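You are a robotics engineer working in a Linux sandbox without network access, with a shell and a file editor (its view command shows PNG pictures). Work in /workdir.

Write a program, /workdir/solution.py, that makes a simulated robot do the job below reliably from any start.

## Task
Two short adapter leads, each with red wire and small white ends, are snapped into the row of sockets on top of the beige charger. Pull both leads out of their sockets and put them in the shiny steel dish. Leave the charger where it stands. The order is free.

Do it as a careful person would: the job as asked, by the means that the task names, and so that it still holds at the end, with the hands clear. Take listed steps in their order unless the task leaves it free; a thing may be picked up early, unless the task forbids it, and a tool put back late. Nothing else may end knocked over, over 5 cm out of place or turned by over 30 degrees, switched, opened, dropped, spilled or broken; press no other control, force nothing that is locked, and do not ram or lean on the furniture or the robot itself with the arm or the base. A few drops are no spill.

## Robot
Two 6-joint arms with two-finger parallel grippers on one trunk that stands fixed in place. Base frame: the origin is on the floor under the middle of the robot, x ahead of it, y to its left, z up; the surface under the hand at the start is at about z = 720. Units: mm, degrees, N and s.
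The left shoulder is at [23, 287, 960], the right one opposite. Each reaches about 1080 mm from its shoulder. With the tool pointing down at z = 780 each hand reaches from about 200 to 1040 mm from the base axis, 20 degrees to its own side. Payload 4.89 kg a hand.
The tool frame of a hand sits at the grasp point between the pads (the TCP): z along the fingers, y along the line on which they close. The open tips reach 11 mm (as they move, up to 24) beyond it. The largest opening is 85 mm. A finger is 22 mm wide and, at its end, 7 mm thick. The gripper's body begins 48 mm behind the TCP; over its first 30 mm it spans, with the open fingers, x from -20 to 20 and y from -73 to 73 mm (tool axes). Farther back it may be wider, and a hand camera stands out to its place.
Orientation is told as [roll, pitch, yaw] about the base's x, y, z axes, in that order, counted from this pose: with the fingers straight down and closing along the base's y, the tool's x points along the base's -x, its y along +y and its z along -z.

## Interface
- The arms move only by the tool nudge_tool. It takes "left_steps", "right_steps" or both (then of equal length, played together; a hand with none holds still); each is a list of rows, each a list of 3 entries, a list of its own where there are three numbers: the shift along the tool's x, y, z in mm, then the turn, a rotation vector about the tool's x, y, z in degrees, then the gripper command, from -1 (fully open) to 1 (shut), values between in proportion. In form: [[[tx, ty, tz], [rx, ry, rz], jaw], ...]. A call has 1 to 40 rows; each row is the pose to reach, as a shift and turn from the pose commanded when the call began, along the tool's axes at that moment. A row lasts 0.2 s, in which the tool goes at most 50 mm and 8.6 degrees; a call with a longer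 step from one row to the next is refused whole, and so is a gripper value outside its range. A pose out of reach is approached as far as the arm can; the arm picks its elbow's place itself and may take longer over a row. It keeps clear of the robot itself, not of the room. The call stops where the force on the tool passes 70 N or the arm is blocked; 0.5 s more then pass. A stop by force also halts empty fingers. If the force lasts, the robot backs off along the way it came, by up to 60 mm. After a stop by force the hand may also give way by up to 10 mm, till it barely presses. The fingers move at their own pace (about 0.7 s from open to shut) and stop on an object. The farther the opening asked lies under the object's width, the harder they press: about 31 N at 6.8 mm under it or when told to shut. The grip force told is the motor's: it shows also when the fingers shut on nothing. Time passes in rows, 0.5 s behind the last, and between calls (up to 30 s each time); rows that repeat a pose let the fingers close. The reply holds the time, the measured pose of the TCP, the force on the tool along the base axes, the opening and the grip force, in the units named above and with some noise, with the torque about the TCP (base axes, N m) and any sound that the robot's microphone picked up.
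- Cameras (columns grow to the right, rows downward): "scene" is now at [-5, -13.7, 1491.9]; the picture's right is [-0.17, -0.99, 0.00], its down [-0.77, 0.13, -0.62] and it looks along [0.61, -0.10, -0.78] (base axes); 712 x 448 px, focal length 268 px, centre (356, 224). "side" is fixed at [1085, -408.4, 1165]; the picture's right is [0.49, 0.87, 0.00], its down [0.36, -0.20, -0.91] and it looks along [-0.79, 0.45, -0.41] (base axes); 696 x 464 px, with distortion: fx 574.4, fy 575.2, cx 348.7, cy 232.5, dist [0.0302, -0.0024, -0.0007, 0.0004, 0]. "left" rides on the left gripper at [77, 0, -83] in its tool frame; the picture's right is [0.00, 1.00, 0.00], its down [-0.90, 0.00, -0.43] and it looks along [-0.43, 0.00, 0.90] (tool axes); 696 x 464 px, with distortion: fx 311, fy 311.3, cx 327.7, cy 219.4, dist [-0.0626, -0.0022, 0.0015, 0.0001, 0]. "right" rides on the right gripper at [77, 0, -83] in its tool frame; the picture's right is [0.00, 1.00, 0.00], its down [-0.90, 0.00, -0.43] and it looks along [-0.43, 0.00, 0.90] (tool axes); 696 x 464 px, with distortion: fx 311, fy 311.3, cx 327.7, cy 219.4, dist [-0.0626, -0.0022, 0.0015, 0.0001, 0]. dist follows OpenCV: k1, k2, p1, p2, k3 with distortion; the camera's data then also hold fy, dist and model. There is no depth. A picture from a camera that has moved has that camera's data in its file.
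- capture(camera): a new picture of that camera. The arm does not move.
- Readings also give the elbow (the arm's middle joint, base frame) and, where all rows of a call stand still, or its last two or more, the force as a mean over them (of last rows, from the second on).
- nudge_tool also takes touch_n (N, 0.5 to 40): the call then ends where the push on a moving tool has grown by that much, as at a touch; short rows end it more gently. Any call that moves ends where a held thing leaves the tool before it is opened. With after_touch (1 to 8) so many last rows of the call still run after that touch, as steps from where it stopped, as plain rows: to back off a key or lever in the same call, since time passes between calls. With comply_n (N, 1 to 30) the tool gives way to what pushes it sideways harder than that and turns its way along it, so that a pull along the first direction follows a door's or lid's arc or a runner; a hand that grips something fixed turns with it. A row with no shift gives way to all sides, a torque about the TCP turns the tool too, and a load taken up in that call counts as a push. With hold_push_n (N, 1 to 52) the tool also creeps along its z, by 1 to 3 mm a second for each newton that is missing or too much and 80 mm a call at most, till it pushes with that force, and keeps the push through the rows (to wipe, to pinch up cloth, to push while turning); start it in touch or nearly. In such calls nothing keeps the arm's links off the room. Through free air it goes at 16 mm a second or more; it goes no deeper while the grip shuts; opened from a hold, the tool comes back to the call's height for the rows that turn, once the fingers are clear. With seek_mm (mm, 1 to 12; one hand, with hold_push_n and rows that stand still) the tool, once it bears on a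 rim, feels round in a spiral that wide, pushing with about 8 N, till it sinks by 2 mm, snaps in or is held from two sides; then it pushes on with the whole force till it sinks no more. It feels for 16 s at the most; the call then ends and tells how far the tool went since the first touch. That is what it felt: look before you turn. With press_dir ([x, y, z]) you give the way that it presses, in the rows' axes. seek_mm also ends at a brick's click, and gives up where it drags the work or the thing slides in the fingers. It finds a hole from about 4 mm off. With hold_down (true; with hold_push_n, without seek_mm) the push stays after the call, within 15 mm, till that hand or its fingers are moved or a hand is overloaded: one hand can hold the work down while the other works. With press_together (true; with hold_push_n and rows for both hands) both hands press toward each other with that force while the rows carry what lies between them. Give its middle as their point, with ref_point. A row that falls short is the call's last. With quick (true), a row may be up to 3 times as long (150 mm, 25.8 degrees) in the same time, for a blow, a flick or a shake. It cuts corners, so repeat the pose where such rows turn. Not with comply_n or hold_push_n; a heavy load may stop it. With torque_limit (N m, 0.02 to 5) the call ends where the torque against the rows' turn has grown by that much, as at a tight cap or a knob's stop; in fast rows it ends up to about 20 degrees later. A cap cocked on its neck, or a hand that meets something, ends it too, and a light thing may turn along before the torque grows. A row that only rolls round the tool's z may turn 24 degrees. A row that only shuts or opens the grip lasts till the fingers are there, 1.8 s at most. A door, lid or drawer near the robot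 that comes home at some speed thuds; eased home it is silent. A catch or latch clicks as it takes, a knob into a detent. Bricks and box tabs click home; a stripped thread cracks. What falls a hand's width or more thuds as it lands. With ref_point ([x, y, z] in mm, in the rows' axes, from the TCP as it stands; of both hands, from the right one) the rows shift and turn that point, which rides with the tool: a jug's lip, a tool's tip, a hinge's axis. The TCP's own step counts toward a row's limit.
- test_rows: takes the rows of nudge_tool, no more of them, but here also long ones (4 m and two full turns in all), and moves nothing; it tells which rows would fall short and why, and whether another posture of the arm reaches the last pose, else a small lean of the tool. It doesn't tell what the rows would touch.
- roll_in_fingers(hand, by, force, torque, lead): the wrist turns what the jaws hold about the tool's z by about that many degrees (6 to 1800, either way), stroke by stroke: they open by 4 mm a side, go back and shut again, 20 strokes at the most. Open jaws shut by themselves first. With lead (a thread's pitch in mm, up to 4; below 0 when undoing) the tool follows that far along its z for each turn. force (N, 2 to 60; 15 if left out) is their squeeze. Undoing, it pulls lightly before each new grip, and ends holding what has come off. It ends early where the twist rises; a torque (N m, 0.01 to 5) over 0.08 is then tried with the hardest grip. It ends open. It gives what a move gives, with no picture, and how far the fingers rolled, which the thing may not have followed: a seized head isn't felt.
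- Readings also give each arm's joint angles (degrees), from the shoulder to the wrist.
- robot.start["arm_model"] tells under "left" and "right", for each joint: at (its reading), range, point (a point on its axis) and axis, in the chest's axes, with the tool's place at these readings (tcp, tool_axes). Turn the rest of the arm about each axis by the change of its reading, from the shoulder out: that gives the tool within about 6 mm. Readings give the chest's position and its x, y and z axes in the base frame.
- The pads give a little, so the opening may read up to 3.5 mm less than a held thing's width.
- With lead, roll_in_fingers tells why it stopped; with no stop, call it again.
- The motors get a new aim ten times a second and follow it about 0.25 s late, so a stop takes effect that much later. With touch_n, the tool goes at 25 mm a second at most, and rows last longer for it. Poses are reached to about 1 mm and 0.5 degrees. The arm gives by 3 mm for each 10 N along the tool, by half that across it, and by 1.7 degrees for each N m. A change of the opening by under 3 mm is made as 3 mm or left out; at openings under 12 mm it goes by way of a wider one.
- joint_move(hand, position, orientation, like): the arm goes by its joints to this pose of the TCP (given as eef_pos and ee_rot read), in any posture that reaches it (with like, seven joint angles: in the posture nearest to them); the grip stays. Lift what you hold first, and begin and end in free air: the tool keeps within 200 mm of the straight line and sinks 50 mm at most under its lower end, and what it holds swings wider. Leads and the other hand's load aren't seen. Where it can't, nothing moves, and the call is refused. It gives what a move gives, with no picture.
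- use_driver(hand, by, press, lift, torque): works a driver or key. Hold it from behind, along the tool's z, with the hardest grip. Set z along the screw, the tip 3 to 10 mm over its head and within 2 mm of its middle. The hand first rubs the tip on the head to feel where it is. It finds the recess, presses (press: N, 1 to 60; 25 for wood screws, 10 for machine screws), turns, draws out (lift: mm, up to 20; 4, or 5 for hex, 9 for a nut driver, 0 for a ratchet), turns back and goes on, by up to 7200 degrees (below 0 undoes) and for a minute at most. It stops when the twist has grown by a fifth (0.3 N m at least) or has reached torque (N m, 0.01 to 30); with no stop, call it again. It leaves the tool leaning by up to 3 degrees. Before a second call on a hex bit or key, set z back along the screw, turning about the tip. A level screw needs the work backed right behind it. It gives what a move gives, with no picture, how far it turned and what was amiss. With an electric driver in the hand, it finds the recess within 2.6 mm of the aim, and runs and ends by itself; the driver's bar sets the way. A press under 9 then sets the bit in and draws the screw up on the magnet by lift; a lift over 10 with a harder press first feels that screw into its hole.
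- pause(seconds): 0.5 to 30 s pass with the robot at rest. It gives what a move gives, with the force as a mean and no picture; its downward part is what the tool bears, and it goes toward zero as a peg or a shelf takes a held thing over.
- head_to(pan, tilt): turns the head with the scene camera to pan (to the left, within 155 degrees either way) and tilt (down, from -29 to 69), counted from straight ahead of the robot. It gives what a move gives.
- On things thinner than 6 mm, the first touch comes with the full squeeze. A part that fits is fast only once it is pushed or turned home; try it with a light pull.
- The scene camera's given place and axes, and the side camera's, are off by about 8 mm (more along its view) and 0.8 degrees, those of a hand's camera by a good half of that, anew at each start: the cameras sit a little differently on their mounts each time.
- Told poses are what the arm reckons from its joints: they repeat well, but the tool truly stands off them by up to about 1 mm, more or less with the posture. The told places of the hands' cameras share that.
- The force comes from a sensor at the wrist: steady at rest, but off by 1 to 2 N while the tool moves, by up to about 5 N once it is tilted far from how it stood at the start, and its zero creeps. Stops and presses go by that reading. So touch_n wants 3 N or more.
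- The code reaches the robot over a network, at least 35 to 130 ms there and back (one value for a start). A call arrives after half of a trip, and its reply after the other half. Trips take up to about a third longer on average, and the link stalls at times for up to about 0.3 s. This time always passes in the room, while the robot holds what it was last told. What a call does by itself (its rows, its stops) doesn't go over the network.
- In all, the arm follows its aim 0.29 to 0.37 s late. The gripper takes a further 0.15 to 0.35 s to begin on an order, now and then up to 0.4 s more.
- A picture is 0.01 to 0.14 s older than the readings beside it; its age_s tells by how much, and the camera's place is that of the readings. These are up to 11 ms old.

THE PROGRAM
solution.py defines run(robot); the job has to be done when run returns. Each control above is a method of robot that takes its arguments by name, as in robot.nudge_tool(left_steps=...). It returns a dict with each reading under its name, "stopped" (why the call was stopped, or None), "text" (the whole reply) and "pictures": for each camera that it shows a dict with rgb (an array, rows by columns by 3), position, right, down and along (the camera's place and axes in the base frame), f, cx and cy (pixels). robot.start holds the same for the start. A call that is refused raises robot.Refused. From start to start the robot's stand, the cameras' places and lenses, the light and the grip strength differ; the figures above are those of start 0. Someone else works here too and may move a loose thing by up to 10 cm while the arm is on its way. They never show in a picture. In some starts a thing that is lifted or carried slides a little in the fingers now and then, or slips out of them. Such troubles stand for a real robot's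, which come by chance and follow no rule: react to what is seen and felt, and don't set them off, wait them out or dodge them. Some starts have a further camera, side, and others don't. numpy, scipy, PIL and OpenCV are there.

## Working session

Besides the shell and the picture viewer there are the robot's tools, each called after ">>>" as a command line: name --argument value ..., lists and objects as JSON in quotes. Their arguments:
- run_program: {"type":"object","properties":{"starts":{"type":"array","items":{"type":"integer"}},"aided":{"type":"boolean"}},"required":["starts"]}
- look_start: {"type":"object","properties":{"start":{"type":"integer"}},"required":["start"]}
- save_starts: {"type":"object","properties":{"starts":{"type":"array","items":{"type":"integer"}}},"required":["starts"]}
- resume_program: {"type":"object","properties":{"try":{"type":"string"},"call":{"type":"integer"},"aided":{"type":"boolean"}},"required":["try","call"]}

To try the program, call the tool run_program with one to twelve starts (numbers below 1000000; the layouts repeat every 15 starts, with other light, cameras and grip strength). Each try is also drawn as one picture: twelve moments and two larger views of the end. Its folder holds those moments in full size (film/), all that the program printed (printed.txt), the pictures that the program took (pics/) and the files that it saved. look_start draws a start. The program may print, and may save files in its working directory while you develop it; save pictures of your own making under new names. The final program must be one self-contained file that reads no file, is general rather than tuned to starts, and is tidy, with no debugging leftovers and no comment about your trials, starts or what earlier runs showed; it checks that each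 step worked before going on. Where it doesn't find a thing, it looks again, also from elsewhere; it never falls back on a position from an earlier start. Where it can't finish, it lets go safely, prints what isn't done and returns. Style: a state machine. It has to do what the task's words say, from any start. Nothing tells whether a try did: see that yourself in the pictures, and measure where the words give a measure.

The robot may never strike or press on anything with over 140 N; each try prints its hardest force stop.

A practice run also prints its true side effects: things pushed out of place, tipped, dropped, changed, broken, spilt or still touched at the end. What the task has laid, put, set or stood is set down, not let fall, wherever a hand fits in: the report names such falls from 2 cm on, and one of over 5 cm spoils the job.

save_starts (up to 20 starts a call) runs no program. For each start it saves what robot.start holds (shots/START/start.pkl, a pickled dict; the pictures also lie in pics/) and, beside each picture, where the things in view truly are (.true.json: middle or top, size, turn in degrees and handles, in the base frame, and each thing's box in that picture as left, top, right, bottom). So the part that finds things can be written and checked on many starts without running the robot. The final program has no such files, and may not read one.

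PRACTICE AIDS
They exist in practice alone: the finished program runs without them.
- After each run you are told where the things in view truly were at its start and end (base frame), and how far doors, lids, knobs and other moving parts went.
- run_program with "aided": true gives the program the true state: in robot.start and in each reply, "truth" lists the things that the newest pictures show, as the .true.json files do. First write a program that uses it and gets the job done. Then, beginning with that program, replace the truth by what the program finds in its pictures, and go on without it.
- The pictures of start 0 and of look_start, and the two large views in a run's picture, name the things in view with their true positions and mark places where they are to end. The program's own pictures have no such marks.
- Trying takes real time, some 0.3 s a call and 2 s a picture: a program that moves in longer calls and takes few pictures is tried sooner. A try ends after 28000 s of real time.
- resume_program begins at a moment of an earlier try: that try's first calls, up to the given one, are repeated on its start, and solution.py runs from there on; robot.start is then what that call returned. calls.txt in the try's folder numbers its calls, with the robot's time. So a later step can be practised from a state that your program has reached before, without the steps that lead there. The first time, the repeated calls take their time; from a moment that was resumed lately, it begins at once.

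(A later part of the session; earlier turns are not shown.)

>>> run_program --starts '[2001,3117,4242,5309,6464,7588,8713,9826,12345,67890]'

```text
start 2001: the program ran to its end; ended at 202 s after 102 calls; force stops 0; side effects: none; picture: runs/025_start2001/film.png
truly, at the start (base frame, mm): red adapter lead middle [396.0, 39.0, 758.0], turned -90.0 degrees; steel parts dish middle [555.0, -235.0, 741.0], turned -90.0 degrees; red adapter lead middle [396.0, 97.0, 756.0], turned -90.0 degrees; grey wash bowl middle [713.0, -285.0, 747.0], turned -90.0 degrees; orange battery plug middle [694.0, 201.0, 724.0], turned -102.0 degrees; green battery plug middle [687.0, 258.0, 724.0], turned -105.0 degrees; orange battery lead middle [631.0, 206.0, 728.0]; green battery lead middle [624.0, 266.0, 728.0]; blue battery plug middle [687.0, 336.0, 724.0], turned -100.0 degrees; purple battery plug middle [693.0, 122.0, 724.0], turned -107.0 degrees; purple battery lead middle [631.0, 133.0, 728.0]; blue battery lead middle [623.0, 338.0, 728.0]; broken yellow propeller middle [844.0, 189.0, 723.0], turned -20.0 degrees; battery box catch middle [727.0, -515.0, 799.0], turned to 0.0 degrees (shut 0.0, open 90.0); hex key middle [550.0, -380.0, 722.0], turned 0.0 degrees; broken yellow propeller middle [741.0, 378.0, 723.0], turned -90.0 degrees
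truly, at the end (base frame, mm): red adapter lead middle [552.0, -263.0, 737.0], turned 180.0 degrees; steel parts dish middle [555.0, -235.0, 741.0], turned -90.0 degrees; red adapter lead middle [555.0, -207.0, 737.0], turned -6.0 degrees; pliers middle [517.0, -532.0, 728.0], turned -85.0 degrees; lid middle [535.0, 680.0, 930.0], turned -90.0 degrees; sponge middle [535.0, 450.0, 736.0]; mug middle [535.0, 560.0, 767.0], turned 30.0 degrees; blue flight battery middle [551.0, 328.0, 733.0], turned 3.0 degrees; cross screwdriver middle [605.0, -480.0, 735.0], turned -92.0 degrees; hex key middle [550.0, -380.0, 722.0], turned 0.0 degrees; water bottle middle [535.0, 680.0, 826.0], turned -90.0 degrees; green flight battery middle [551.0, 262.0, 733.0], turned -2.0 degrees; nut driver middle [650.0, -485.0, 735.0], turned -87.0 degrees; battery box catch middle [727.0, -515.0, 799.0], turned to 0.0 degrees (shut 0.0, open 90.0); blue battery lead middle [623.0, 338.0, 728.0]; power supply plug middle [662.0, 391.0, 724.0], turned -164.0 degrees
truly, parts that move: battery box catch turns from 0 (shut) to 90 (open) degrees: 0 at the start, 0 to 0 on the way, 0 at the end; six-port charger store key slides from 0 (shut) to 2 (open) mm: -0 at the start, -0 to -0 on the way, -0 at the end; six-port charger charge key slides from 0 (shut) to 2 (open) mm: -0 at the start, -0 to -0 on the way, -0 at the end; six-port charger port three slides from 0 (shut) to 0 (open) mm: -0 at the start, -0 to -0 on the way, -0 at the end; six-port charger port two slides from 0 (shut) to 0 (open) mm: -0 at the start, -0 to -0 on the way, -0 at the end; six-port charger port four slides from 0 (shut) to 0 (open) mm: -0 at the start, -0 to -0 on the way, -0 at the end; six-port charger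 port one slides from 0 (shut) to 0 (open) mm: -0 at the start, -0 to -0 on the way, -0 at the end; six-port charger port five slides from 0 (shut) to 0 (open) mm: -0 at the start, -0 to -0 on the way, -0 at the end
0 in the dish, 2 still plugged in.
1 in the dish, 1 still plugged in.
2 in the dish, 0 still plugged in.
Both leads lie in the steel dish.

start 3117: the program ran to its end; ended at 217 s after 104 calls; force stops 0; side effects: none; picture: runs/025_start3117/film.png
truly, at the start (base frame, mm): red adapter lead middle [446.0, 89.0, 758.0], turned -90.0 degrees; steel parts dish middle [605.0, -185.0, 741.0], turned -90.0 degrees; red adapter lead middle [446.0, 147.0, 756.0], turned -90.0 degrees; green flight battery middle [601.0, 312.0, 733.0], turned -2.0 degrees; orange flight battery middle [601.0, 248.0, 733.0], turned 1.0 degrees; blue flight battery middle [601.0, 378.0, 733.0], turned 3.0 degrees; hex key middle [600.0, -330.0, 722.0], turned 0.0 degrees; purple flight battery middle [601.0, 182.0, 733.0], turned -4.0 degrees; grey wash bowl middle [763.0, -235.0, 747.0], turned -90.0 degrees; green battery lead middle [674.0, 316.0, 728.0]; kitchen scale tare button middle [581.0, -51.0, 739.0], slid to -0.0 (shut 0.0, open 2.0); six-port charger store key middle [485.0, 122.0, 746.0], slid to -0.0 (shut 0.0, open 2.0); six-port charger port two middle [455.0, 127.0, 746.0], slid to -0.0 (shut 0.0, open 0.0); orange battery lead middle [681.0, 256.0, 728.0]; cross screwdriver middle [655.0, -430.0, 735.0], turned -92.0 degrees; blue battery lead middle [673.0, 388.0, 728.0]
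truly, at the end (base frame, mm): red adapter lead middle [603.0, -211.0, 737.0], turned -180.0 degrees; steel parts dish middle [605.0, -185.0, 741.0], turned -90.0 degrees; red adapter lead middle [606.0, -156.0, 737.0], turned -5.0 degrees; pliers middle [567.0, -482.0, 728.0], turned -85.0 degrees; sponge middle [585.0, 500.0, 736.0]; blue flight battery middle [601.0, 378.0, 733.0], turned 3.0 degrees; mug middle [585.0, 610.0, 767.0], turned 30.0 degrees; green flight battery middle [601.0, 312.0, 733.0], turned -2.0 degrees; cross screwdriver middle [655.0, -430.0, 735.0], turned -92.0 degrees; orange flight battery middle [601.0, 248.0, 733.0], turned 1.0 degrees; hex key middle [600.0, -330.0, 722.0], turned 0.0 degrees; blue battery lead middle [673.0, 388.0, 728.0]; nut driver middle [700.0, -435.0, 735.0], turned -87.0 degrees; green battery lead middle [674.0, 316.0, 728.0]; battery box catch middle [777.0, -465.0, 799.0], turned to 0.0 degrees (shut 0.0, open 90.0); water bottle middle [585.0, 730.0, 826.0], turned -90.0 degrees
truly, parts that move: kitchen scale tare button slides from 0 (shut) to 2 (open) mm: -0 at the start, -0 to -0 on the way, -0 at the end; six-port charger store key slides from 0 (shut) to 2 (open) mm: -0 at the start, -0 to -0 on the way, -0 at the end; six-port charger port two slides from 0 (shut) to 0 (open) mm: -0 at the start, -0 to -0 on the way, -0 at the end; six-port charger port three slides from 0 (shut) to 0 (open) mm: -0 at the start, -0 to -0 on the way, -0 at the end; six-port charger port five slides from 0 (shut) to 0 (open) mm: -0 at the start, -0 to -0 on the way, -0 at the end; six-port charger port six slides from 0 (shut) to 0 (open) mm: -0 at the start, -0 to -0 on the way, -0 at the end; six-port charger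 power inlet slides from 0 (shut) to 0 (open) mm: -0 at the start, -0 to -0 on the way, -0 at the end; six-port charger charge key slides from 0 (shut) to 2 (open) mm: -0 at the start, -0 to -0 on the way, -0 at the end
0 in the dish, 2 still plugged in.
1 in the dish, 1 still plugged in.
2 in the dish, 0 still plugged in.
Both leads lie in the steel dish.

start 4242: the program ran to its end; ended at 208 s after 104 calls; force stops 0; side effects: none; picture: runs/025_start4242/film.png
truly, at the start (base frame, mm): red adapter lead middle [446.0, 89.0, 758.0], turned -90.0 degrees; steel parts dish middle [605.0, -185.0, 741.0], turned -90.0 degrees; red adapter lead middle [446.0, 147.0, 756.0], turned -90.0 degrees; purple flight battery middle [601.0, 182.0, 733.0], turned -4.0 degrees; orange flight battery middle [601.0, 248.0, 733.0], turned 1.0 degrees; green flight battery middle [601.0, 312.0, 733.0], turned -2.0 degrees; six-port charger port two middle [455.0, 127.0, 746.0], slid to -0.0 (shut 0.0, open 0.0); hex key middle [600.0, -330.0, 722.0], turned 0.0 degrees; six-port charger port three middle [455.0, 109.0, 746.0], slid to -0.0 (shut 0.0, open 0.0); purple battery lead middle [681.0, 183.0, 728.0]; orange battery lead middle [681.0, 256.0, 728.0]; beige six-port charger middle [470.0, 100.0, 733.0], turned -90.0 degrees; six-port charger port five middle [455.0, 73.0, 746.0], slid to -0.0 (shut 0.0, open 0.0); green battery lead middle [674.0, 316.0, 728.0]; blue flight battery middle [601.0, 378.0, 733.0], turned 3.0 degrees; six-port charger port six middle [455.0, 55.0, 746.0], slid to -0.0 (shut 0.0, open 0.0)
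truly, at the end (base frame, mm): red adapter lead middle [604.0, -213.0, 737.0], turned 180.0 degrees; steel parts dish middle [605.0, -185.0, 741.0], turned -90.0 degrees; red adapter lead middle [605.0, -157.0, 737.0], turned -4.0 degrees; pliers middle [567.0, -482.0, 728.0], turned -85.0 degrees; sponge middle [585.0, 500.0, 736.0]; blue flight battery middle [601.0, 378.0, 733.0], turned 3.0 degrees; mug middle [585.0, 610.0, 767.0], turned 30.0 degrees; green flight battery middle [601.0, 312.0, 733.0], turned -2.0 degrees; lid middle [585.0, 730.0, 930.0], turned -90.0 degrees; cross screwdriver middle [655.0, -430.0, 735.0], turned -92.0 degrees; orange flight battery middle [601.0, 248.0, 733.0], turned 1.0 degrees; hex key middle [600.0, -330.0, 722.0], turned 0.0 degrees; blue battery lead middle [673.0, 388.0, 728.0]; nut driver middle [700.0, -435.0, 735.0], turned -87.0 degrees; green battery lead middle [674.0, 316.0, 728.0]; battery box catch middle [777.0, -465.0, 799.0], turned to 0.0 degrees (shut 0.0, open 90.0)
truly, parts that move: six-port charger port two slides from 0 (shut) to 0 (open) mm: -0 at the start, -0 to -0 on the way, -0 at the end; six-port charger port three slides from 0 (shut) to 0 (open) mm: -0 at the start, -0 to -0 on the way, -0 at the end; six-port charger port five slides from 0 (shut) to 0 (open) mm: -0 at the start, -0 to -0 on the way, -0 at the end; six-port charger port six slides from 0 (shut) to 0 (open) mm: -0 at the start, -0 to -0 on the way, -0 at the end; six-port charger power inlet slides from 0 (shut) to 0 (open) mm: -0 at the start, -0 to -0 on the way, -0 at the end; kitchen scale tare button slides from 0 (shut) to 2 (open) mm: -0 at the start, -0 to -0 on the way, -0 at the end; six-port charger store key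 slides from 0 (shut) to 2 (open) mm: -0 at the start, -0 to -0 on the way, -0 at the end; six-port charger charge key slides from 0 (shut) to 2 (open) mm: -0 at the start, -0 to -0 on the way, -0 at the end
0 in the dish, 2 still plugged in.
1 in the dish, 1 still plugged in.
2 in the dish, 0 still plugged in.
Both leads lie in the steel dish.

start 5309: the program ran to its end; ended at 216 s after 104 calls; force stops 0; side effects: none; picture: runs/025_start5309/film.png
truly, at the start (base frame, mm): red adapter lead middle [446.0, 89.0, 758.0], turned -90.0 degrees; steel parts dish middle [605.0, -185.0, 741.0], turned -90.0 degrees; red adapter lead middle [446.0, 147.0, 756.0], turned -90.0 degrees; orange battery plug middle [744.0, 251.0, 724.0], turned -102.0 degrees; orange battery lead middle [681.0, 256.0, 728.0]; green battery plug middle [737.0, 308.0, 724.0], turned -105.0 degrees; green battery lead middle [674.0, 316.0, 728.0]; purple battery lead middle [681.0, 183.0, 728.0]; purple battery plug middle [743.0, 172.0, 724.0], turned -107.0 degrees; orange flight battery middle [601.0, 248.0, 733.0], turned 1.0 degrees; blue battery plug middle [737.0, 386.0, 724.0], turned -100.0 degrees; blue battery lead middle [673.0, 388.0, 728.0]; green flight battery middle [601.0, 312.0, 733.0], turned -2.0 degrees; purple flight battery middle [601.0, 182.0, 733.0], turned -4.0 degrees; broken yellow propeller middle [894.0, 239.0, 723.0], turned -20.0 degrees; blue flight battery middle [601.0, 378.0, 733.0], turned 3.0 degrees
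truly, at the end (base frame, mm): red adapter lead middle [608.0, -212.0, 737.0], turned 178.0 degrees; steel parts dish middle [605.0, -185.0, 741.0], turned -90.0 degrees; red adapter lead middle [607.0, -155.0, 737.0], turned -5.0 degrees; pliers middle [567.0, -482.0, 728.0], turned -85.0 degrees; sponge middle [585.0, 500.0, 736.0]; blue flight battery middle [601.0, 378.0, 733.0], turned 3.0 degrees; mug middle [585.0, 610.0, 767.0], turned 30.0 degrees; green flight battery middle [601.0, 312.0, 733.0], turned -2.0 degrees; cross screwdriver middle [655.0, -430.0, 735.0], turned -92.0 degrees; orange flight battery middle [601.0, 248.0, 733.0], turned 1.0 degrees; blue battery lead middle [673.0, 388.0, 728.0]; hex key middle [600.0, -330.0, 722.0], turned 0.0 degrees; nut driver middle [700.0, -435.0, 735.0], turned -87.0 degrees; green battery lead middle [674.0, 316.0, 728.0]; battery box catch middle [777.0, -465.0, 799.0], turned to 0.0 degrees (shut 0.0, open 90.0); six-port charger charge key middle [485.0, 142.0, 746.0], slid to -0.0 (shut 0.0, open 2.0)
truly, parts that move: six-port charger store key slides from 0 (shut) to 2 (open) mm: -0 at the start, -0 to -0 on the way, -0 at the end; six-port charger port five slides from 0 (shut) to 0 (open) mm: -0 at the start, -0 to -0 on the way, -0 at the end; six-port charger port three slides from 0 (shut) to 0 (open) mm: -0 at the start, -0 to -0 on the way, -0 at the end; six-port charger port two slides from 0 (shut) to 0 (open) mm: -0 at the start, -0 to -0 on the way, -0 at the end; six-port charger charge key slides from 0 (shut) to 2 (open) mm: -0 at the start, -0 to -0 on the way, -0 at the end; six-port charger power inlet slides from 0 (shut) to 0 (open) mm: -0 at the start, -0 to -0 on the way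, -0 at the end; kitchen scale tare button slides from 0 (shut) to 2 (open) mm: -0 at the start, -0 to -0 on the way, -0 at the end; six-port charger port six slides from 0 (shut) to 0 (open) mm: -0 at the start, -0 to -0 on the way, -0 at the end
0 in the dish, 2 still plugged in.
1 in the dish, 1 still plugged in.
2 in the dish, 0 still plugged in.
Both leads lie in the steel dish.

start 6464: the program ran to its end; ended at 203 s after 104 calls; force stops 0; side effects: none; picture: runs/025_start6464/film.png
truly, at the start (base frame, mm): red adapter lead middle [446.0, 89.0, 758.0], turned -90.0 degrees; steel parts dish middle [605.0, -185.0, 741.0], turned -90.0 degrees; red adapter lead middle [446.0, 147.0, 756.0], turned -90.0 degrees; kitchen scale tare button middle [581.0, -51.0, 739.0], slid to -0.0 (shut 0.0, open 2.0); hex key middle [600.0, -330.0, 722.0], turned 0.0 degrees; orange flight battery middle [601.0, 248.0, 733.0], turned 1.0 degrees; green flight battery middle [601.0, 312.0, 733.0], turned -2.0 degrees; purple flight battery middle [601.0, 182.0, 733.0], turned -4.0 degrees; orange battery lead middle [681.0, 256.0, 728.0]; green battery lead middle [674.0, 316.0, 728.0]; blue flight battery middle [601.0, 378.0, 733.0], turned 3.0 degrees; purple battery lead middle [681.0, 183.0, 728.0]; grey wash bowl middle [763.0, -235.0, 747.0], turned -90.0 degrees; blue battery lead middle [673.0, 388.0, 728.0]; green battery plug middle [737.0, 308.0, 724.0], turned -105.0 degrees; orange battery plug middle [744.0, 251.0, 724.0], turned -102.0 degrees
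truly, at the end (base frame, mm): red adapter lead middle [603.0, -210.0, 737.0], turned -179.0 degrees; steel parts dish middle [605.0, -185.0, 741.0], turned -90.0 degrees; red adapter lead middle [606.0, -155.0, 737.0], turned -5.0 degrees; pliers middle [567.0, -482.0, 728.0], turned -85.0 degrees; sponge middle [585.0, 500.0, 736.0]; blue flight battery middle [601.0, 378.0, 733.0], turned 3.0 degrees; mug middle [585.0, 610.0, 767.0], turned 30.0 degrees; green flight battery middle [601.0, 312.0, 733.0], turned -2.0 degrees; cross screwdriver middle [655.0, -430.0, 735.0], turned -92.0 degrees; orange flight battery middle [601.0, 248.0, 733.0], turned 1.0 degrees; hex key middle [600.0, -330.0, 722.0], turned 0.0 degrees; blue battery lead middle [673.0, 388.0, 728.0]; nut driver middle [700.0, -435.0, 735.0], turned -87.0 degrees; green battery lead middle [674.0, 316.0, 728.0]; battery box catch middle [777.0, -465.0, 799.0], turned to 0.0 degrees (shut 0.0, open 90.0); water bottle middle [585.0, 730.0, 826.0], turned -90.0 degrees
truly, parts that move: kitchen scale tare button slides from 0 (shut) to 2 (open) mm: -0 at the start, -0 to -0 on the way, -0 at the end; six-port charger power inlet slides from 0 (shut) to 0 (open) mm: -0 at the start, -0 to -0 on the way, -0 at the end; six-port charger port three slides from 0 (shut) to 0 (open) mm: -0 at the start, -0 to -0 on the way, -0 at the end; six-port charger port two slides from 0 (shut) to 0 (open) mm: -0 at the start, -0 to -0 on the way, -0 at the end; six-port charger port five slides from 0 (shut) to 0 (open) mm: -0 at the start, -0 to -0 on the way, -0 at the end; six-port charger port six slides from 0 (shut) to 0 (open) mm: -0 at the start, -0 to -0 on the way, -0 at the end; six-port charger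 store key slides from 0 (shut) to 2 (open) mm: -0 at the start, -0 to -0 on the way, -0 at the end; six-port charger charge key slides from 0 (shut) to 2 (open) mm: -0 at the start, -0 to -0 on the way, -0 at the end
0 in the dish, 2 still plugged in.
1 in the dish, 1 still plugged in.
2 in the dish, 0 still plugged in.
Both leads lie in the steel dish.

start 7588: the program ran to its end; ended at 215 s after 105 calls; force stops 0; side effects: none; picture: runs/025_start7588/film.png
truly, at the start (base frame, mm): red adapter lead middle [446.0, 89.0, 758.0], turned -90.0 degrees; steel parts dish middle [605.0, -185.0, 741.0], turned -90.0 degrees; red adapter lead middle [446.0, 147.0, 756.0], turned -90.0 degrees; kitchen scale tare button middle [581.0, -51.0, 739.0], slid to -0.0 (shut 0.0, open 2.0); hex key middle [600.0, -330.0, 722.0], turned 0.0 degrees; grey wash bowl middle [763.0, -235.0, 747.0], turned -90.0 degrees; green battery lead middle [674.0, 316.0, 728.0]; blue battery lead middle [673.0, 388.0, 728.0]; kitchen scale middle [670.0, 0.0, 729.0], turned -93.0 degrees; green battery plug middle [737.0, 308.0, 724.0], turned -105.0 degrees; cross screwdriver middle [655.0, -430.0, 735.0], turned -92.0 degrees; orange battery lead middle [681.0, 256.0, 728.0]; green flight battery middle [601.0, 312.0, 733.0], turned -2.0 degrees; blue battery plug middle [737.0, 386.0, 724.0], turned -100.0 degrees; blue flight battery middle [601.0, 378.0, 733.0], turned 3.0 degrees; orange battery plug middle [744.0, 251.0, 724.0], turned -102.0 degrees
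truly, at the end (base frame, mm): red adapter lead middle [608.0, -210.0, 737.0], turned 180.0 degrees; steel parts dish middle [605.0, -185.0, 741.0], turned -90.0 degrees; red adapter lead middle [606.0, -155.0, 737.0], turned -4.0 degrees; pliers middle [567.0, -482.0, 728.0], turned -85.0 degrees; sponge middle [585.0, 500.0, 736.0]; blue flight battery middle [601.0, 378.0, 733.0], turned 3.0 degrees; mug middle [585.0, 610.0, 767.0], turned 30.0 degrees; green flight battery middle [601.0, 312.0, 733.0], turned -2.0 degrees; lid middle [585.0, 730.0, 930.0], turned -90.0 degrees; cross screwdriver middle [655.0, -430.0, 735.0], turned -92.0 degrees; orange flight battery middle [601.0, 248.0, 733.0], turned 1.0 degrees; hex key middle [600.0, -330.0, 722.0], turned 0.0 degrees; blue battery lead middle [673.0, 388.0, 728.0]; nut driver middle [700.0, -435.0, 735.0], turned -87.0 degrees; green battery lead middle [674.0, 316.0, 728.0]; battery box catch middle [777.0, -465.0, 799.0], turned to 0.0 degrees (shut 0.0, open 90.0)
truly, parts that move: kitchen scale tare button slides from 0 (shut) to 2 (open) mm: -0 at the start, -0 to -0 on the way, -0 at the end; six-port charger store key slides from 0 (shut) to 2 (open) mm: -0 at the start, -0 to -0 on the way, -0 at the end; six-port charger port three slides from 0 (shut) to 0 (open) mm: -0 at the start, -0 to -0 on the way, -0 at the end; six-port charger port two slides from 0 (shut) to 0 (open) mm: -0 at the start, -0 to -0 on the way, -0 at the end; six-port charger port five slides from 0 (shut) to 0 (open) mm: -0 at the start, -0 to -0 on the way, -0 at the end; six-port charger port six slides from 0 (shut) to 0 (open) mm: -0 at the start, -0 to -0 on the way, -0 at the end; six-port charger power inlet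 slides from 0 (shut) to 0 (open) mm: -0 at the start, -0 to -0 on the way, -0 at the end; six-port charger charge key slides from 0 (shut) to 2 (open) mm: -0 at the start, -0 to -0 on the way, -0 at the end
0 in the dish, 2 still plugged in.
1 in the dish, 1 still plugged in.
2 in the dish, 0 still plugged in.
Both leads lie in the steel dish.

start 8713: the program ran to its end; ended at 208 s after 102 calls; force stops 0; side effects: none; picture: runs/025_start8713/film.png
truly, at the start (base frame, mm): red adapter lead middle [446.0, 89.0, 758.0], turned -90.0 degrees; steel parts dish middle [605.0, -185.0, 741.0], turned -90.0 degrees; red adapter lead middle [446.0, 147.0, 756.0], turned -90.0 degrees; green flight battery middle [601.0, 312.0, 733.0], turned -2.0 degrees; blue flight battery middle [601.0, 378.0, 733.0], turned 3.0 degrees; orange flight battery middle [601.0, 248.0, 733.0], turned 1.0 degrees; kitchen scale tare button middle [581.0, -51.0, 739.0], slid to -0.0 (shut 0.0, open 2.0); green battery lead middle [674.0, 316.0, 728.0]; blue battery lead middle [673.0, 388.0, 728.0]; purple flight battery middle [601.0, 182.0, 733.0], turned -4.0 degrees; orange battery lead middle [681.0, 256.0, 728.0]; grey wash bowl middle [763.0, -235.0, 747.0], turned -90.0 degrees; sponge middle [585.0, 500.0, 736.0]; hex key middle [600.0, -330.0, 722.0], turned 0.0 degrees; kitchen scale middle [670.0, 0.0, 729.0], turned -93.0 degrees; green battery plug middle [737.0, 308.0, 724.0], turned -105.0 degrees
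truly, at the end (base frame, mm): red adapter lead middle [604.0, -214.0, 737.0], turned -178.0 degrees; steel parts dish middle [605.0, -185.0, 741.0], turned -90.0 degrees; red adapter lead middle [605.0, -156.0, 737.0], turned -6.0 degrees; pliers middle [567.0, -482.0, 728.0], turned -85.0 degrees; sponge middle [585.0, 500.0, 736.0]; blue flight battery middle [601.0, 378.0, 733.0], turned 3.0 degrees; mug middle [585.0, 610.0, 767.0], turned 30.0 degrees; green flight battery middle [601.0, 312.0, 733.0], turned -2.0 degrees; lid middle [585.0, 730.0, 930.0], turned -90.0 degrees; cross screwdriver middle [655.0, -430.0, 735.0], turned -92.0 degrees; orange flight battery middle [601.0, 248.0, 733.0], turned 1.0 degrees; blue battery lead middle [673.0, 388.0, 728.0]; hex key middle [600.0, -330.0, 722.0], turned 0.0 degrees; nut driver middle [700.0, -435.0, 735.0], turned -87.0 degrees; green battery lead middle [674.0, 316.0, 728.0]; battery box catch middle [777.0, -465.0, 799.0], turned to 0.0 degrees (shut 0.0, open 90.0)
truly, parts that move: kitchen scale tare button slides from 0 (shut) to 2 (open) mm: -0 at the start, -0 to -0 on the way, -0 at the end; six-port charger power inlet slides from 0 (shut) to 0 (open) mm: -0 at the start, -0 to -0 on the way, -0 at the end; six-port charger store key slides from 0 (shut) to 2 (open) mm: -0 at the start, -0 to -0 on the way, -0 at the end; six-port charger port three slides from 0 (shut) to 0 (open) mm: -0 at the start, -0 to -0 on the way, -0 at the end; six-port charger charge key slides from 0 (shut) to 2 (open) mm: -0 at the start, -0 to -0 on the way, -0 at the end; six-port charger port two slides from 0 (shut) to 0 (open) mm: -0 at the start, -0 to -0 on the way, -0 at the end; six-port charger port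 five slides from 0 (shut) to 0 (open) mm: -0 at the start, -0 to -0 on the way, -0 at the end; six-port charger port six slides from 0 (shut) to 0 (open) mm: -0 at the start, -0 to -0 on the way, -0 at the end
0 in the dish, 2 still plugged in.
1 in the dish, 1 still plugged in.
2 in the dish, 0 still plugged in.
Both leads lie in the steel dish.

start 9826: the program ran to its end; ended at 206 s after 102 calls; force stops 0; side effects: none; picture: runs/025_start9826/film.png
truly, at the start (base frame, mm): red adapter lead middle [446.0, 139.0, 758.0], turned -90.0 degrees; steel parts dish middle [605.0, -135.0, 741.0], turned -90.0 degrees; red adapter lead middle [446.0, 197.0, 756.0], turned -90.0 degrees; orange flight battery middle [601.0, 298.0, 733.0], turned 1.0 degrees; green flight battery middle [601.0, 362.0, 733.0], turned -2.0 degrees; purple flight battery middle [601.0, 232.0, 733.0], turned -4.0 degrees; orange battery lead middle [681.0, 306.0, 728.0]; blue flight battery middle [601.0, 428.0, 733.0], turned 3.0 degrees; green battery lead middle [674.0, 366.0, 728.0]; purple battery lead middle [681.0, 233.0, 728.0]; hex key middle [600.0, -280.0, 722.0], turned 0.0 degrees; six-port charger port two middle [455.0, 177.0, 746.0], slid to -0.0 (shut 0.0, open 0.0); blue battery lead middle [673.0, 438.0, 728.0]; kitchen scale tare button middle [581.0, -1.0, 739.0], slid to -0.0 (shut 0.0, open 2.0); six-port charger port three middle [455.0, 159.0, 746.0], slid to -0.0 (shut 0.0, open 0.0); green battery plug middle [737.0, 358.0, 724.0], turned -105.0 degrees
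truly, at the end (base frame, mm): red adapter lead middle [604.0, -163.0, 737.0], turned 178.0 degrees; steel parts dish middle [605.0, -135.0, 741.0], turned -90.0 degrees; red adapter lead middle [607.0, -107.0, 737.0], turned -4.0 degrees; pliers middle [567.0, -432.0, 728.0], turned -85.0 degrees; blue flight battery middle [601.0, 428.0, 733.0], turned 3.0 degrees; green flight battery middle [601.0, 362.0, 733.0], turned -2.0 degrees; sponge middle [585.0, 550.0, 736.0]; orange flight battery middle [601.0, 298.0, 733.0], turned 1.0 degrees; mug middle [585.0, 660.0, 767.0], turned 30.0 degrees; blue battery lead middle [673.0, 438.0, 728.0]; six-port charger store key middle [485.0, 172.0, 746.0], slid to -0.0 (shut 0.0, open 2.0); purple flight battery middle [601.0, 232.0, 733.0], turned -4.0 degrees; blue lens cloth middle [558.0, -852.0, 881.0], its own corners [[457.0, -772.0, 882.0], [476.0, -948.0, 881.0], [653.0, -930.0, 882.0], [634.0, -754.0, 881.0]], 100% lying open; cross screwdriver middle [655.0, -380.0, 735.0], turned -92.0 degrees; green battery lead middle [674.0, 366.0, 728.0]; six-port charger port four middle [455.0, 141.0, 746.0], slid to -0.0 (shut 0.0, open 0.0)
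truly, parts that move: six-port charger port two slides from 0 (shut) to 0 (open) mm: -0 at the start, -0 to -0 on the way, -0 at the end; kitchen scale tare button slides from 0 (shut) to 2 (open) mm: -0 at the start, -0 to -0 on the way, -0 at the end; six-port charger port three slides from 0 (shut) to 0 (open) mm: -0 at the start, -0 to -0 on the way, -0 at the end; six-port charger port five slides from 0 (shut) to 0 (open) mm: -0 at the start, -0 to -0 on the way, -0 at the end; six-port charger port six slides from 0 (shut) to 0 (open) mm: -0 at the start, -0 to -0 on the way, -0 at the end; six-port charger power inlet slides from 0 (shut) to 0 (open) mm: -0 at the start, -0 to -0 on the way, -0 at the end; six-port charger charge key slides from 0 (shut) to 2 (open) mm: -0 at the start, -0 to -0 on the way, -0 at the end; six-port charger port four slides from 0 (shut) to 0 (open) mm: -0 at the start, -0 to -0 on the way, -0 at the end
0 in the dish, 2 still plugged in.
1 in the dish, 1 still plugged in.
2 in the dish, 0 still plugged in.
Both leads lie in the steel dish.

start 12345: the program ran to its end; ended at 208 s after 103 calls; force stops 0; side effects: none; picture: runs/025_start12345/film.png
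truly, at the start (base frame, mm): red adapter lead middle [396.0, 39.0, 758.0], turned -90.0 degrees; steel parts dish middle [555.0, -235.0, 741.0], turned -90.0 degrees; red adapter lead middle [396.0, 97.0, 756.0], turned -90.0 degrees; kitchen scale tare button middle [531.0, -101.0, 739.0], slid to -0.0 (shut 0.0, open 2.0); hex key middle [550.0, -380.0, 722.0], turned 0.0 degrees; grey wash bowl middle [713.0, -285.0, 747.0], turned -90.0 degrees; kitchen scale middle [620.0, -50.0, 729.0], turned -93.0 degrees; purple battery lead middle [631.0, 133.0, 728.0]; purple flight battery middle [551.0, 132.0, 733.0], turned -4.0 degrees; orange battery lead middle [631.0, 206.0, 728.0]; orange flight battery middle [551.0, 198.0, 733.0], turned 1.0 degrees; six-port charger power inlet middle [420.0, -8.0, 732.0], slid to -0.0 (shut 0.0, open 0.0); six-port charger port six middle [405.0, 5.0, 746.0], slid to -0.0 (shut 0.0, open 0.0); purple battery plug middle [693.0, 122.0, 724.0], turned -107.0 degrees; orange battery plug middle [694.0, 201.0, 724.0], turned -102.0 degrees; green battery lead middle [624.0, 266.0, 728.0]
truly, at the end (base frame, mm): red adapter lead middle [557.0, -263.0, 737.0], turned 180.0 degrees; steel parts dish middle [555.0, -235.0, 741.0], turned -90.0 degrees; red adapter lead middle [556.0, -204.0, 737.0], turned -6.0 degrees; pliers middle [517.0, -532.0, 728.0], turned -85.0 degrees; lid middle [535.0, 680.0, 930.0], turned -90.0 degrees; sponge middle [535.0, 450.0, 736.0]; mug middle [535.0, 560.0, 767.0], turned 30.0 degrees; blue flight battery middle [551.0, 328.0, 733.0], turned 3.0 degrees; cross screwdriver middle [605.0, -480.0, 735.0], turned -92.0 degrees; hex key middle [550.0, -380.0, 722.0], turned 0.0 degrees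; green flight battery middle [551.0, 262.0, 733.0], turned -2.0 degrees; water bottle middle [535.0, 680.0, 826.0], turned -90.0 degrees; nut driver middle [650.0, -485.0, 735.0], turned -87.0 degrees; battery box catch middle [727.0, -515.0, 799.0], turned to 0.0 degrees (shut 0.0, open 90.0); blue battery lead middle [623.0, 338.0, 728.0]; power supply plug middle [662.0, 391.0, 724.0], turned -164.0 degrees
truly, parts that move: kitchen scale tare button slides from 0 (shut) to 2 (open) mm: -0 at the start, -0 to -0 on the way, -0 at the end; six-port charger power inlet slides from 0 (shut) to 0 (open) mm: -0 at the start, -0 to -0 on the way, -0 at the end; six-port charger port six slides from 0 (shut) to 0 (open) mm: -0 at the start, -0 to -0 on the way, -0 at the end; battery box catch turns from 0 (shut) to 90 (open) degrees: 0 at the start, 0 to 0 on the way, 0 at the end; six-port charger port three slides from 0 (shut) to 0 (open) mm: -0 at the start, -0 to -0 on the way, -0 at the end; six-port charger port five slides from 0 (shut) to 0 (open) mm: -0 at the start, -0 to -0 on the way, -0 at the end; six-port charger port two slides from 0 (shut) to 0 (open) mm: -0 at the start, -0 to -0 on the way, -0 at the end; six-port charger store key slides from 0 (shut) to 2 (open) mm: -0 at the start, -0 to -0 on the way, -0 at the end
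0 in the dish, 2 still plugged in.
1 in the dish, 1 still plugged in.
2 in the dish, 0 still plugged in.
Both leads lie in the steel dish.

start 67890: the program ran to its end; ended at 208 s after 102 calls; force stops 0; side effects: none; picture: runs/025_start67890/film.png
truly, at the start (base frame, mm): red adapter lead middle [396.0, 39.0, 758.0], turned -90.0 degrees; steel parts dish middle [555.0, -235.0, 741.0], turned -90.0 degrees; red adapter lead middle [396.0, 97.0, 756.0], turned -90.0 degrees; battery box catch middle [727.0, -515.0, 799.0], turned to 0.0 degrees (shut 0.0, open 90.0); green battery lead middle [624.0, 266.0, 728.0]; green flight battery middle [551.0, 262.0, 733.0], turned -2.0 degrees; blue flight battery middle [551.0, 328.0, 733.0], turned 3.0 degrees; blue battery lead middle [623.0, 338.0, 728.0]; orange battery lead middle [631.0, 206.0, 728.0]; orange flight battery middle [551.0, 198.0, 733.0], turned 1.0 degrees; green battery plug middle [687.0, 258.0, 724.0], turned -105.0 degrees; blue battery plug middle [687.0, 336.0, 724.0], turned -100.0 degrees; grey wash bowl middle [713.0, -285.0, 747.0], turned -90.0 degrees; battery box lid middle [808.0, -517.0, 792.0], turned to -0.0 degrees (shut 0.0, open 105.0); orange battery plug middle [694.0, 201.0, 724.0], turned -102.0 degrees; power supply plug middle [662.0, 391.0, 724.0], turned -164.0 degrees
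truly, at the end (base frame, mm): red adapter lead middle [552.0, -263.0, 737.0], turned 179.0 degrees; steel parts dish middle [555.0, -235.0, 741.0], turned -90.0 degrees; red adapter lead middle [554.0, -206.0, 737.0], turned -4.0 degrees; pliers middle [517.0, -532.0, 728.0], turned -85.0 degrees; lid middle [535.0, 680.0, 930.0], turned -90.0 degrees; sponge middle [535.0, 450.0, 736.0]; mug middle [535.0, 560.0, 767.0], turned 30.0 degrees; blue flight battery middle [551.0, 328.0, 733.0], turned 3.0 degrees; cross screwdriver middle [605.0, -480.0, 735.0], turned -92.0 degrees; hex key middle [550.0, -380.0, 722.0], turned 0.0 degrees; water bottle middle [535.0, 680.0, 826.0], turned -90.0 degrees; green flight battery middle [551.0, 262.0, 733.0], turned -2.0 degrees; nut driver middle [650.0, -485.0, 735.0], turned -87.0 degrees; battery box catch middle [727.0, -515.0, 799.0], turned to 0.0 degrees (shut 0.0, open 90.0); blue battery lead middle [623.0, 338.0, 728.0]; power supply plug middle [662.0, 391.0, 724.0], turned -164.0 degrees
truly, parts that move: battery box catch turns from 0 (shut) to 90 (open) degrees: 0 at the start, 0 to 0 on the way, 0 at the end; battery box lid turns from 0 (shut) to 105 (open) degrees: -0 at the start, -0 to -0 on the way, -0 at the end; six-port charger store key slides from 0 (shut) to 2 (open) mm: -0 at the start, -0 to -0 on the way, -0 at the end; six-port charger port three slides from 0 (shut) to 0 (open) mm: -0 at the start, -0 to -0 on the way, -0 at the end; six-port charger port five slides from 0 (shut) to 0 (open) mm: -0 at the start, -0 to -0 on the way, -0 at the end; six-port charger port two slides from 0 (shut) to 0 (open) mm: -0 at the start, -0 to -0 on the way, -0 at the end; six-port charger charge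 key slides from 0 (shut) to 2 (open) mm: -0 at the start, -0 to -0 on the way, -0 at the end; six-port charger port six slides from 0 (shut) to 0 (open) mm: -0 at the start, -0 to -0 on the way, -0 at the end
0 in the dish, 2 still plugged in.
1 in the dish, 1 still plugged in.
2 in the dish, 0 still plugged in.
Both leads lie in the steel dish.
```

```bash
cd /workdir && cmp solution.py v/final_v2.py && echo identical && python3 -m py_compile solution.py && echo compiles && wc -l solution.py && grep -nE "truth|open\(|imwrite|pickle|\.save\(|np\.load" solution.py; sed -n 1,30p solution.py
```

```text
identical
compiles
999 solution.py
"""Pull both adapter leads out of the charger and lay them in the steel dish.

One hand holds the charger down while the other draws a lead straight up, carries
it low along the robot's side of the bench and sets it down in the dish.  A lead
that slips out of the fingers is looked for and picked up again.  Things are found
in pictures that are redrawn as seen from straight above.  Units: mm, degrees, N.
"""
import math
from collections import Counter, namedtuple
from enum import Enum, auto

import cv2
import numpy as np
from scipy import ndimage
from scipy.optimize import least_squares
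from scipy.spatial.transform import Rotation

BENCH_Z = 720.0
WORK_CENTRE, WORK_SPAN = (550.0, 0.0), 420.0    # the part of the bench that the hands reach

# The charger in its own frame: u along the row of sockets, v toward the display.
CHARGER_HALF_U, CHARGER_HALF_V = 59.0, 29.0
CHARGER_TOP = BENCH_Z + 26.0
SOCKETS_U, SOCKETS_V = (45.0, 27.0, 9.0, -9.0, -27.0, -45.0), -14.7
KEYS_U, KEYS_V = (22.0, 42.0), 15.0
MARKS_U, MARKS_V = np.array([-50.0, 50.0]), np.array([12.0, 12.0])    # the ends of its dark panel

DISH_RIM_R, DISH_RIM_Z = 73.0, BENCH_Z + 42.0
DISH_FLOOR_R, DISH_FLOOR_Z = 59.5, BENCH_Z + 10.0
DISH_BERTH = DISH_RIM_R + 120.0     # a low hand stays this far off: the dish may have been moved
```

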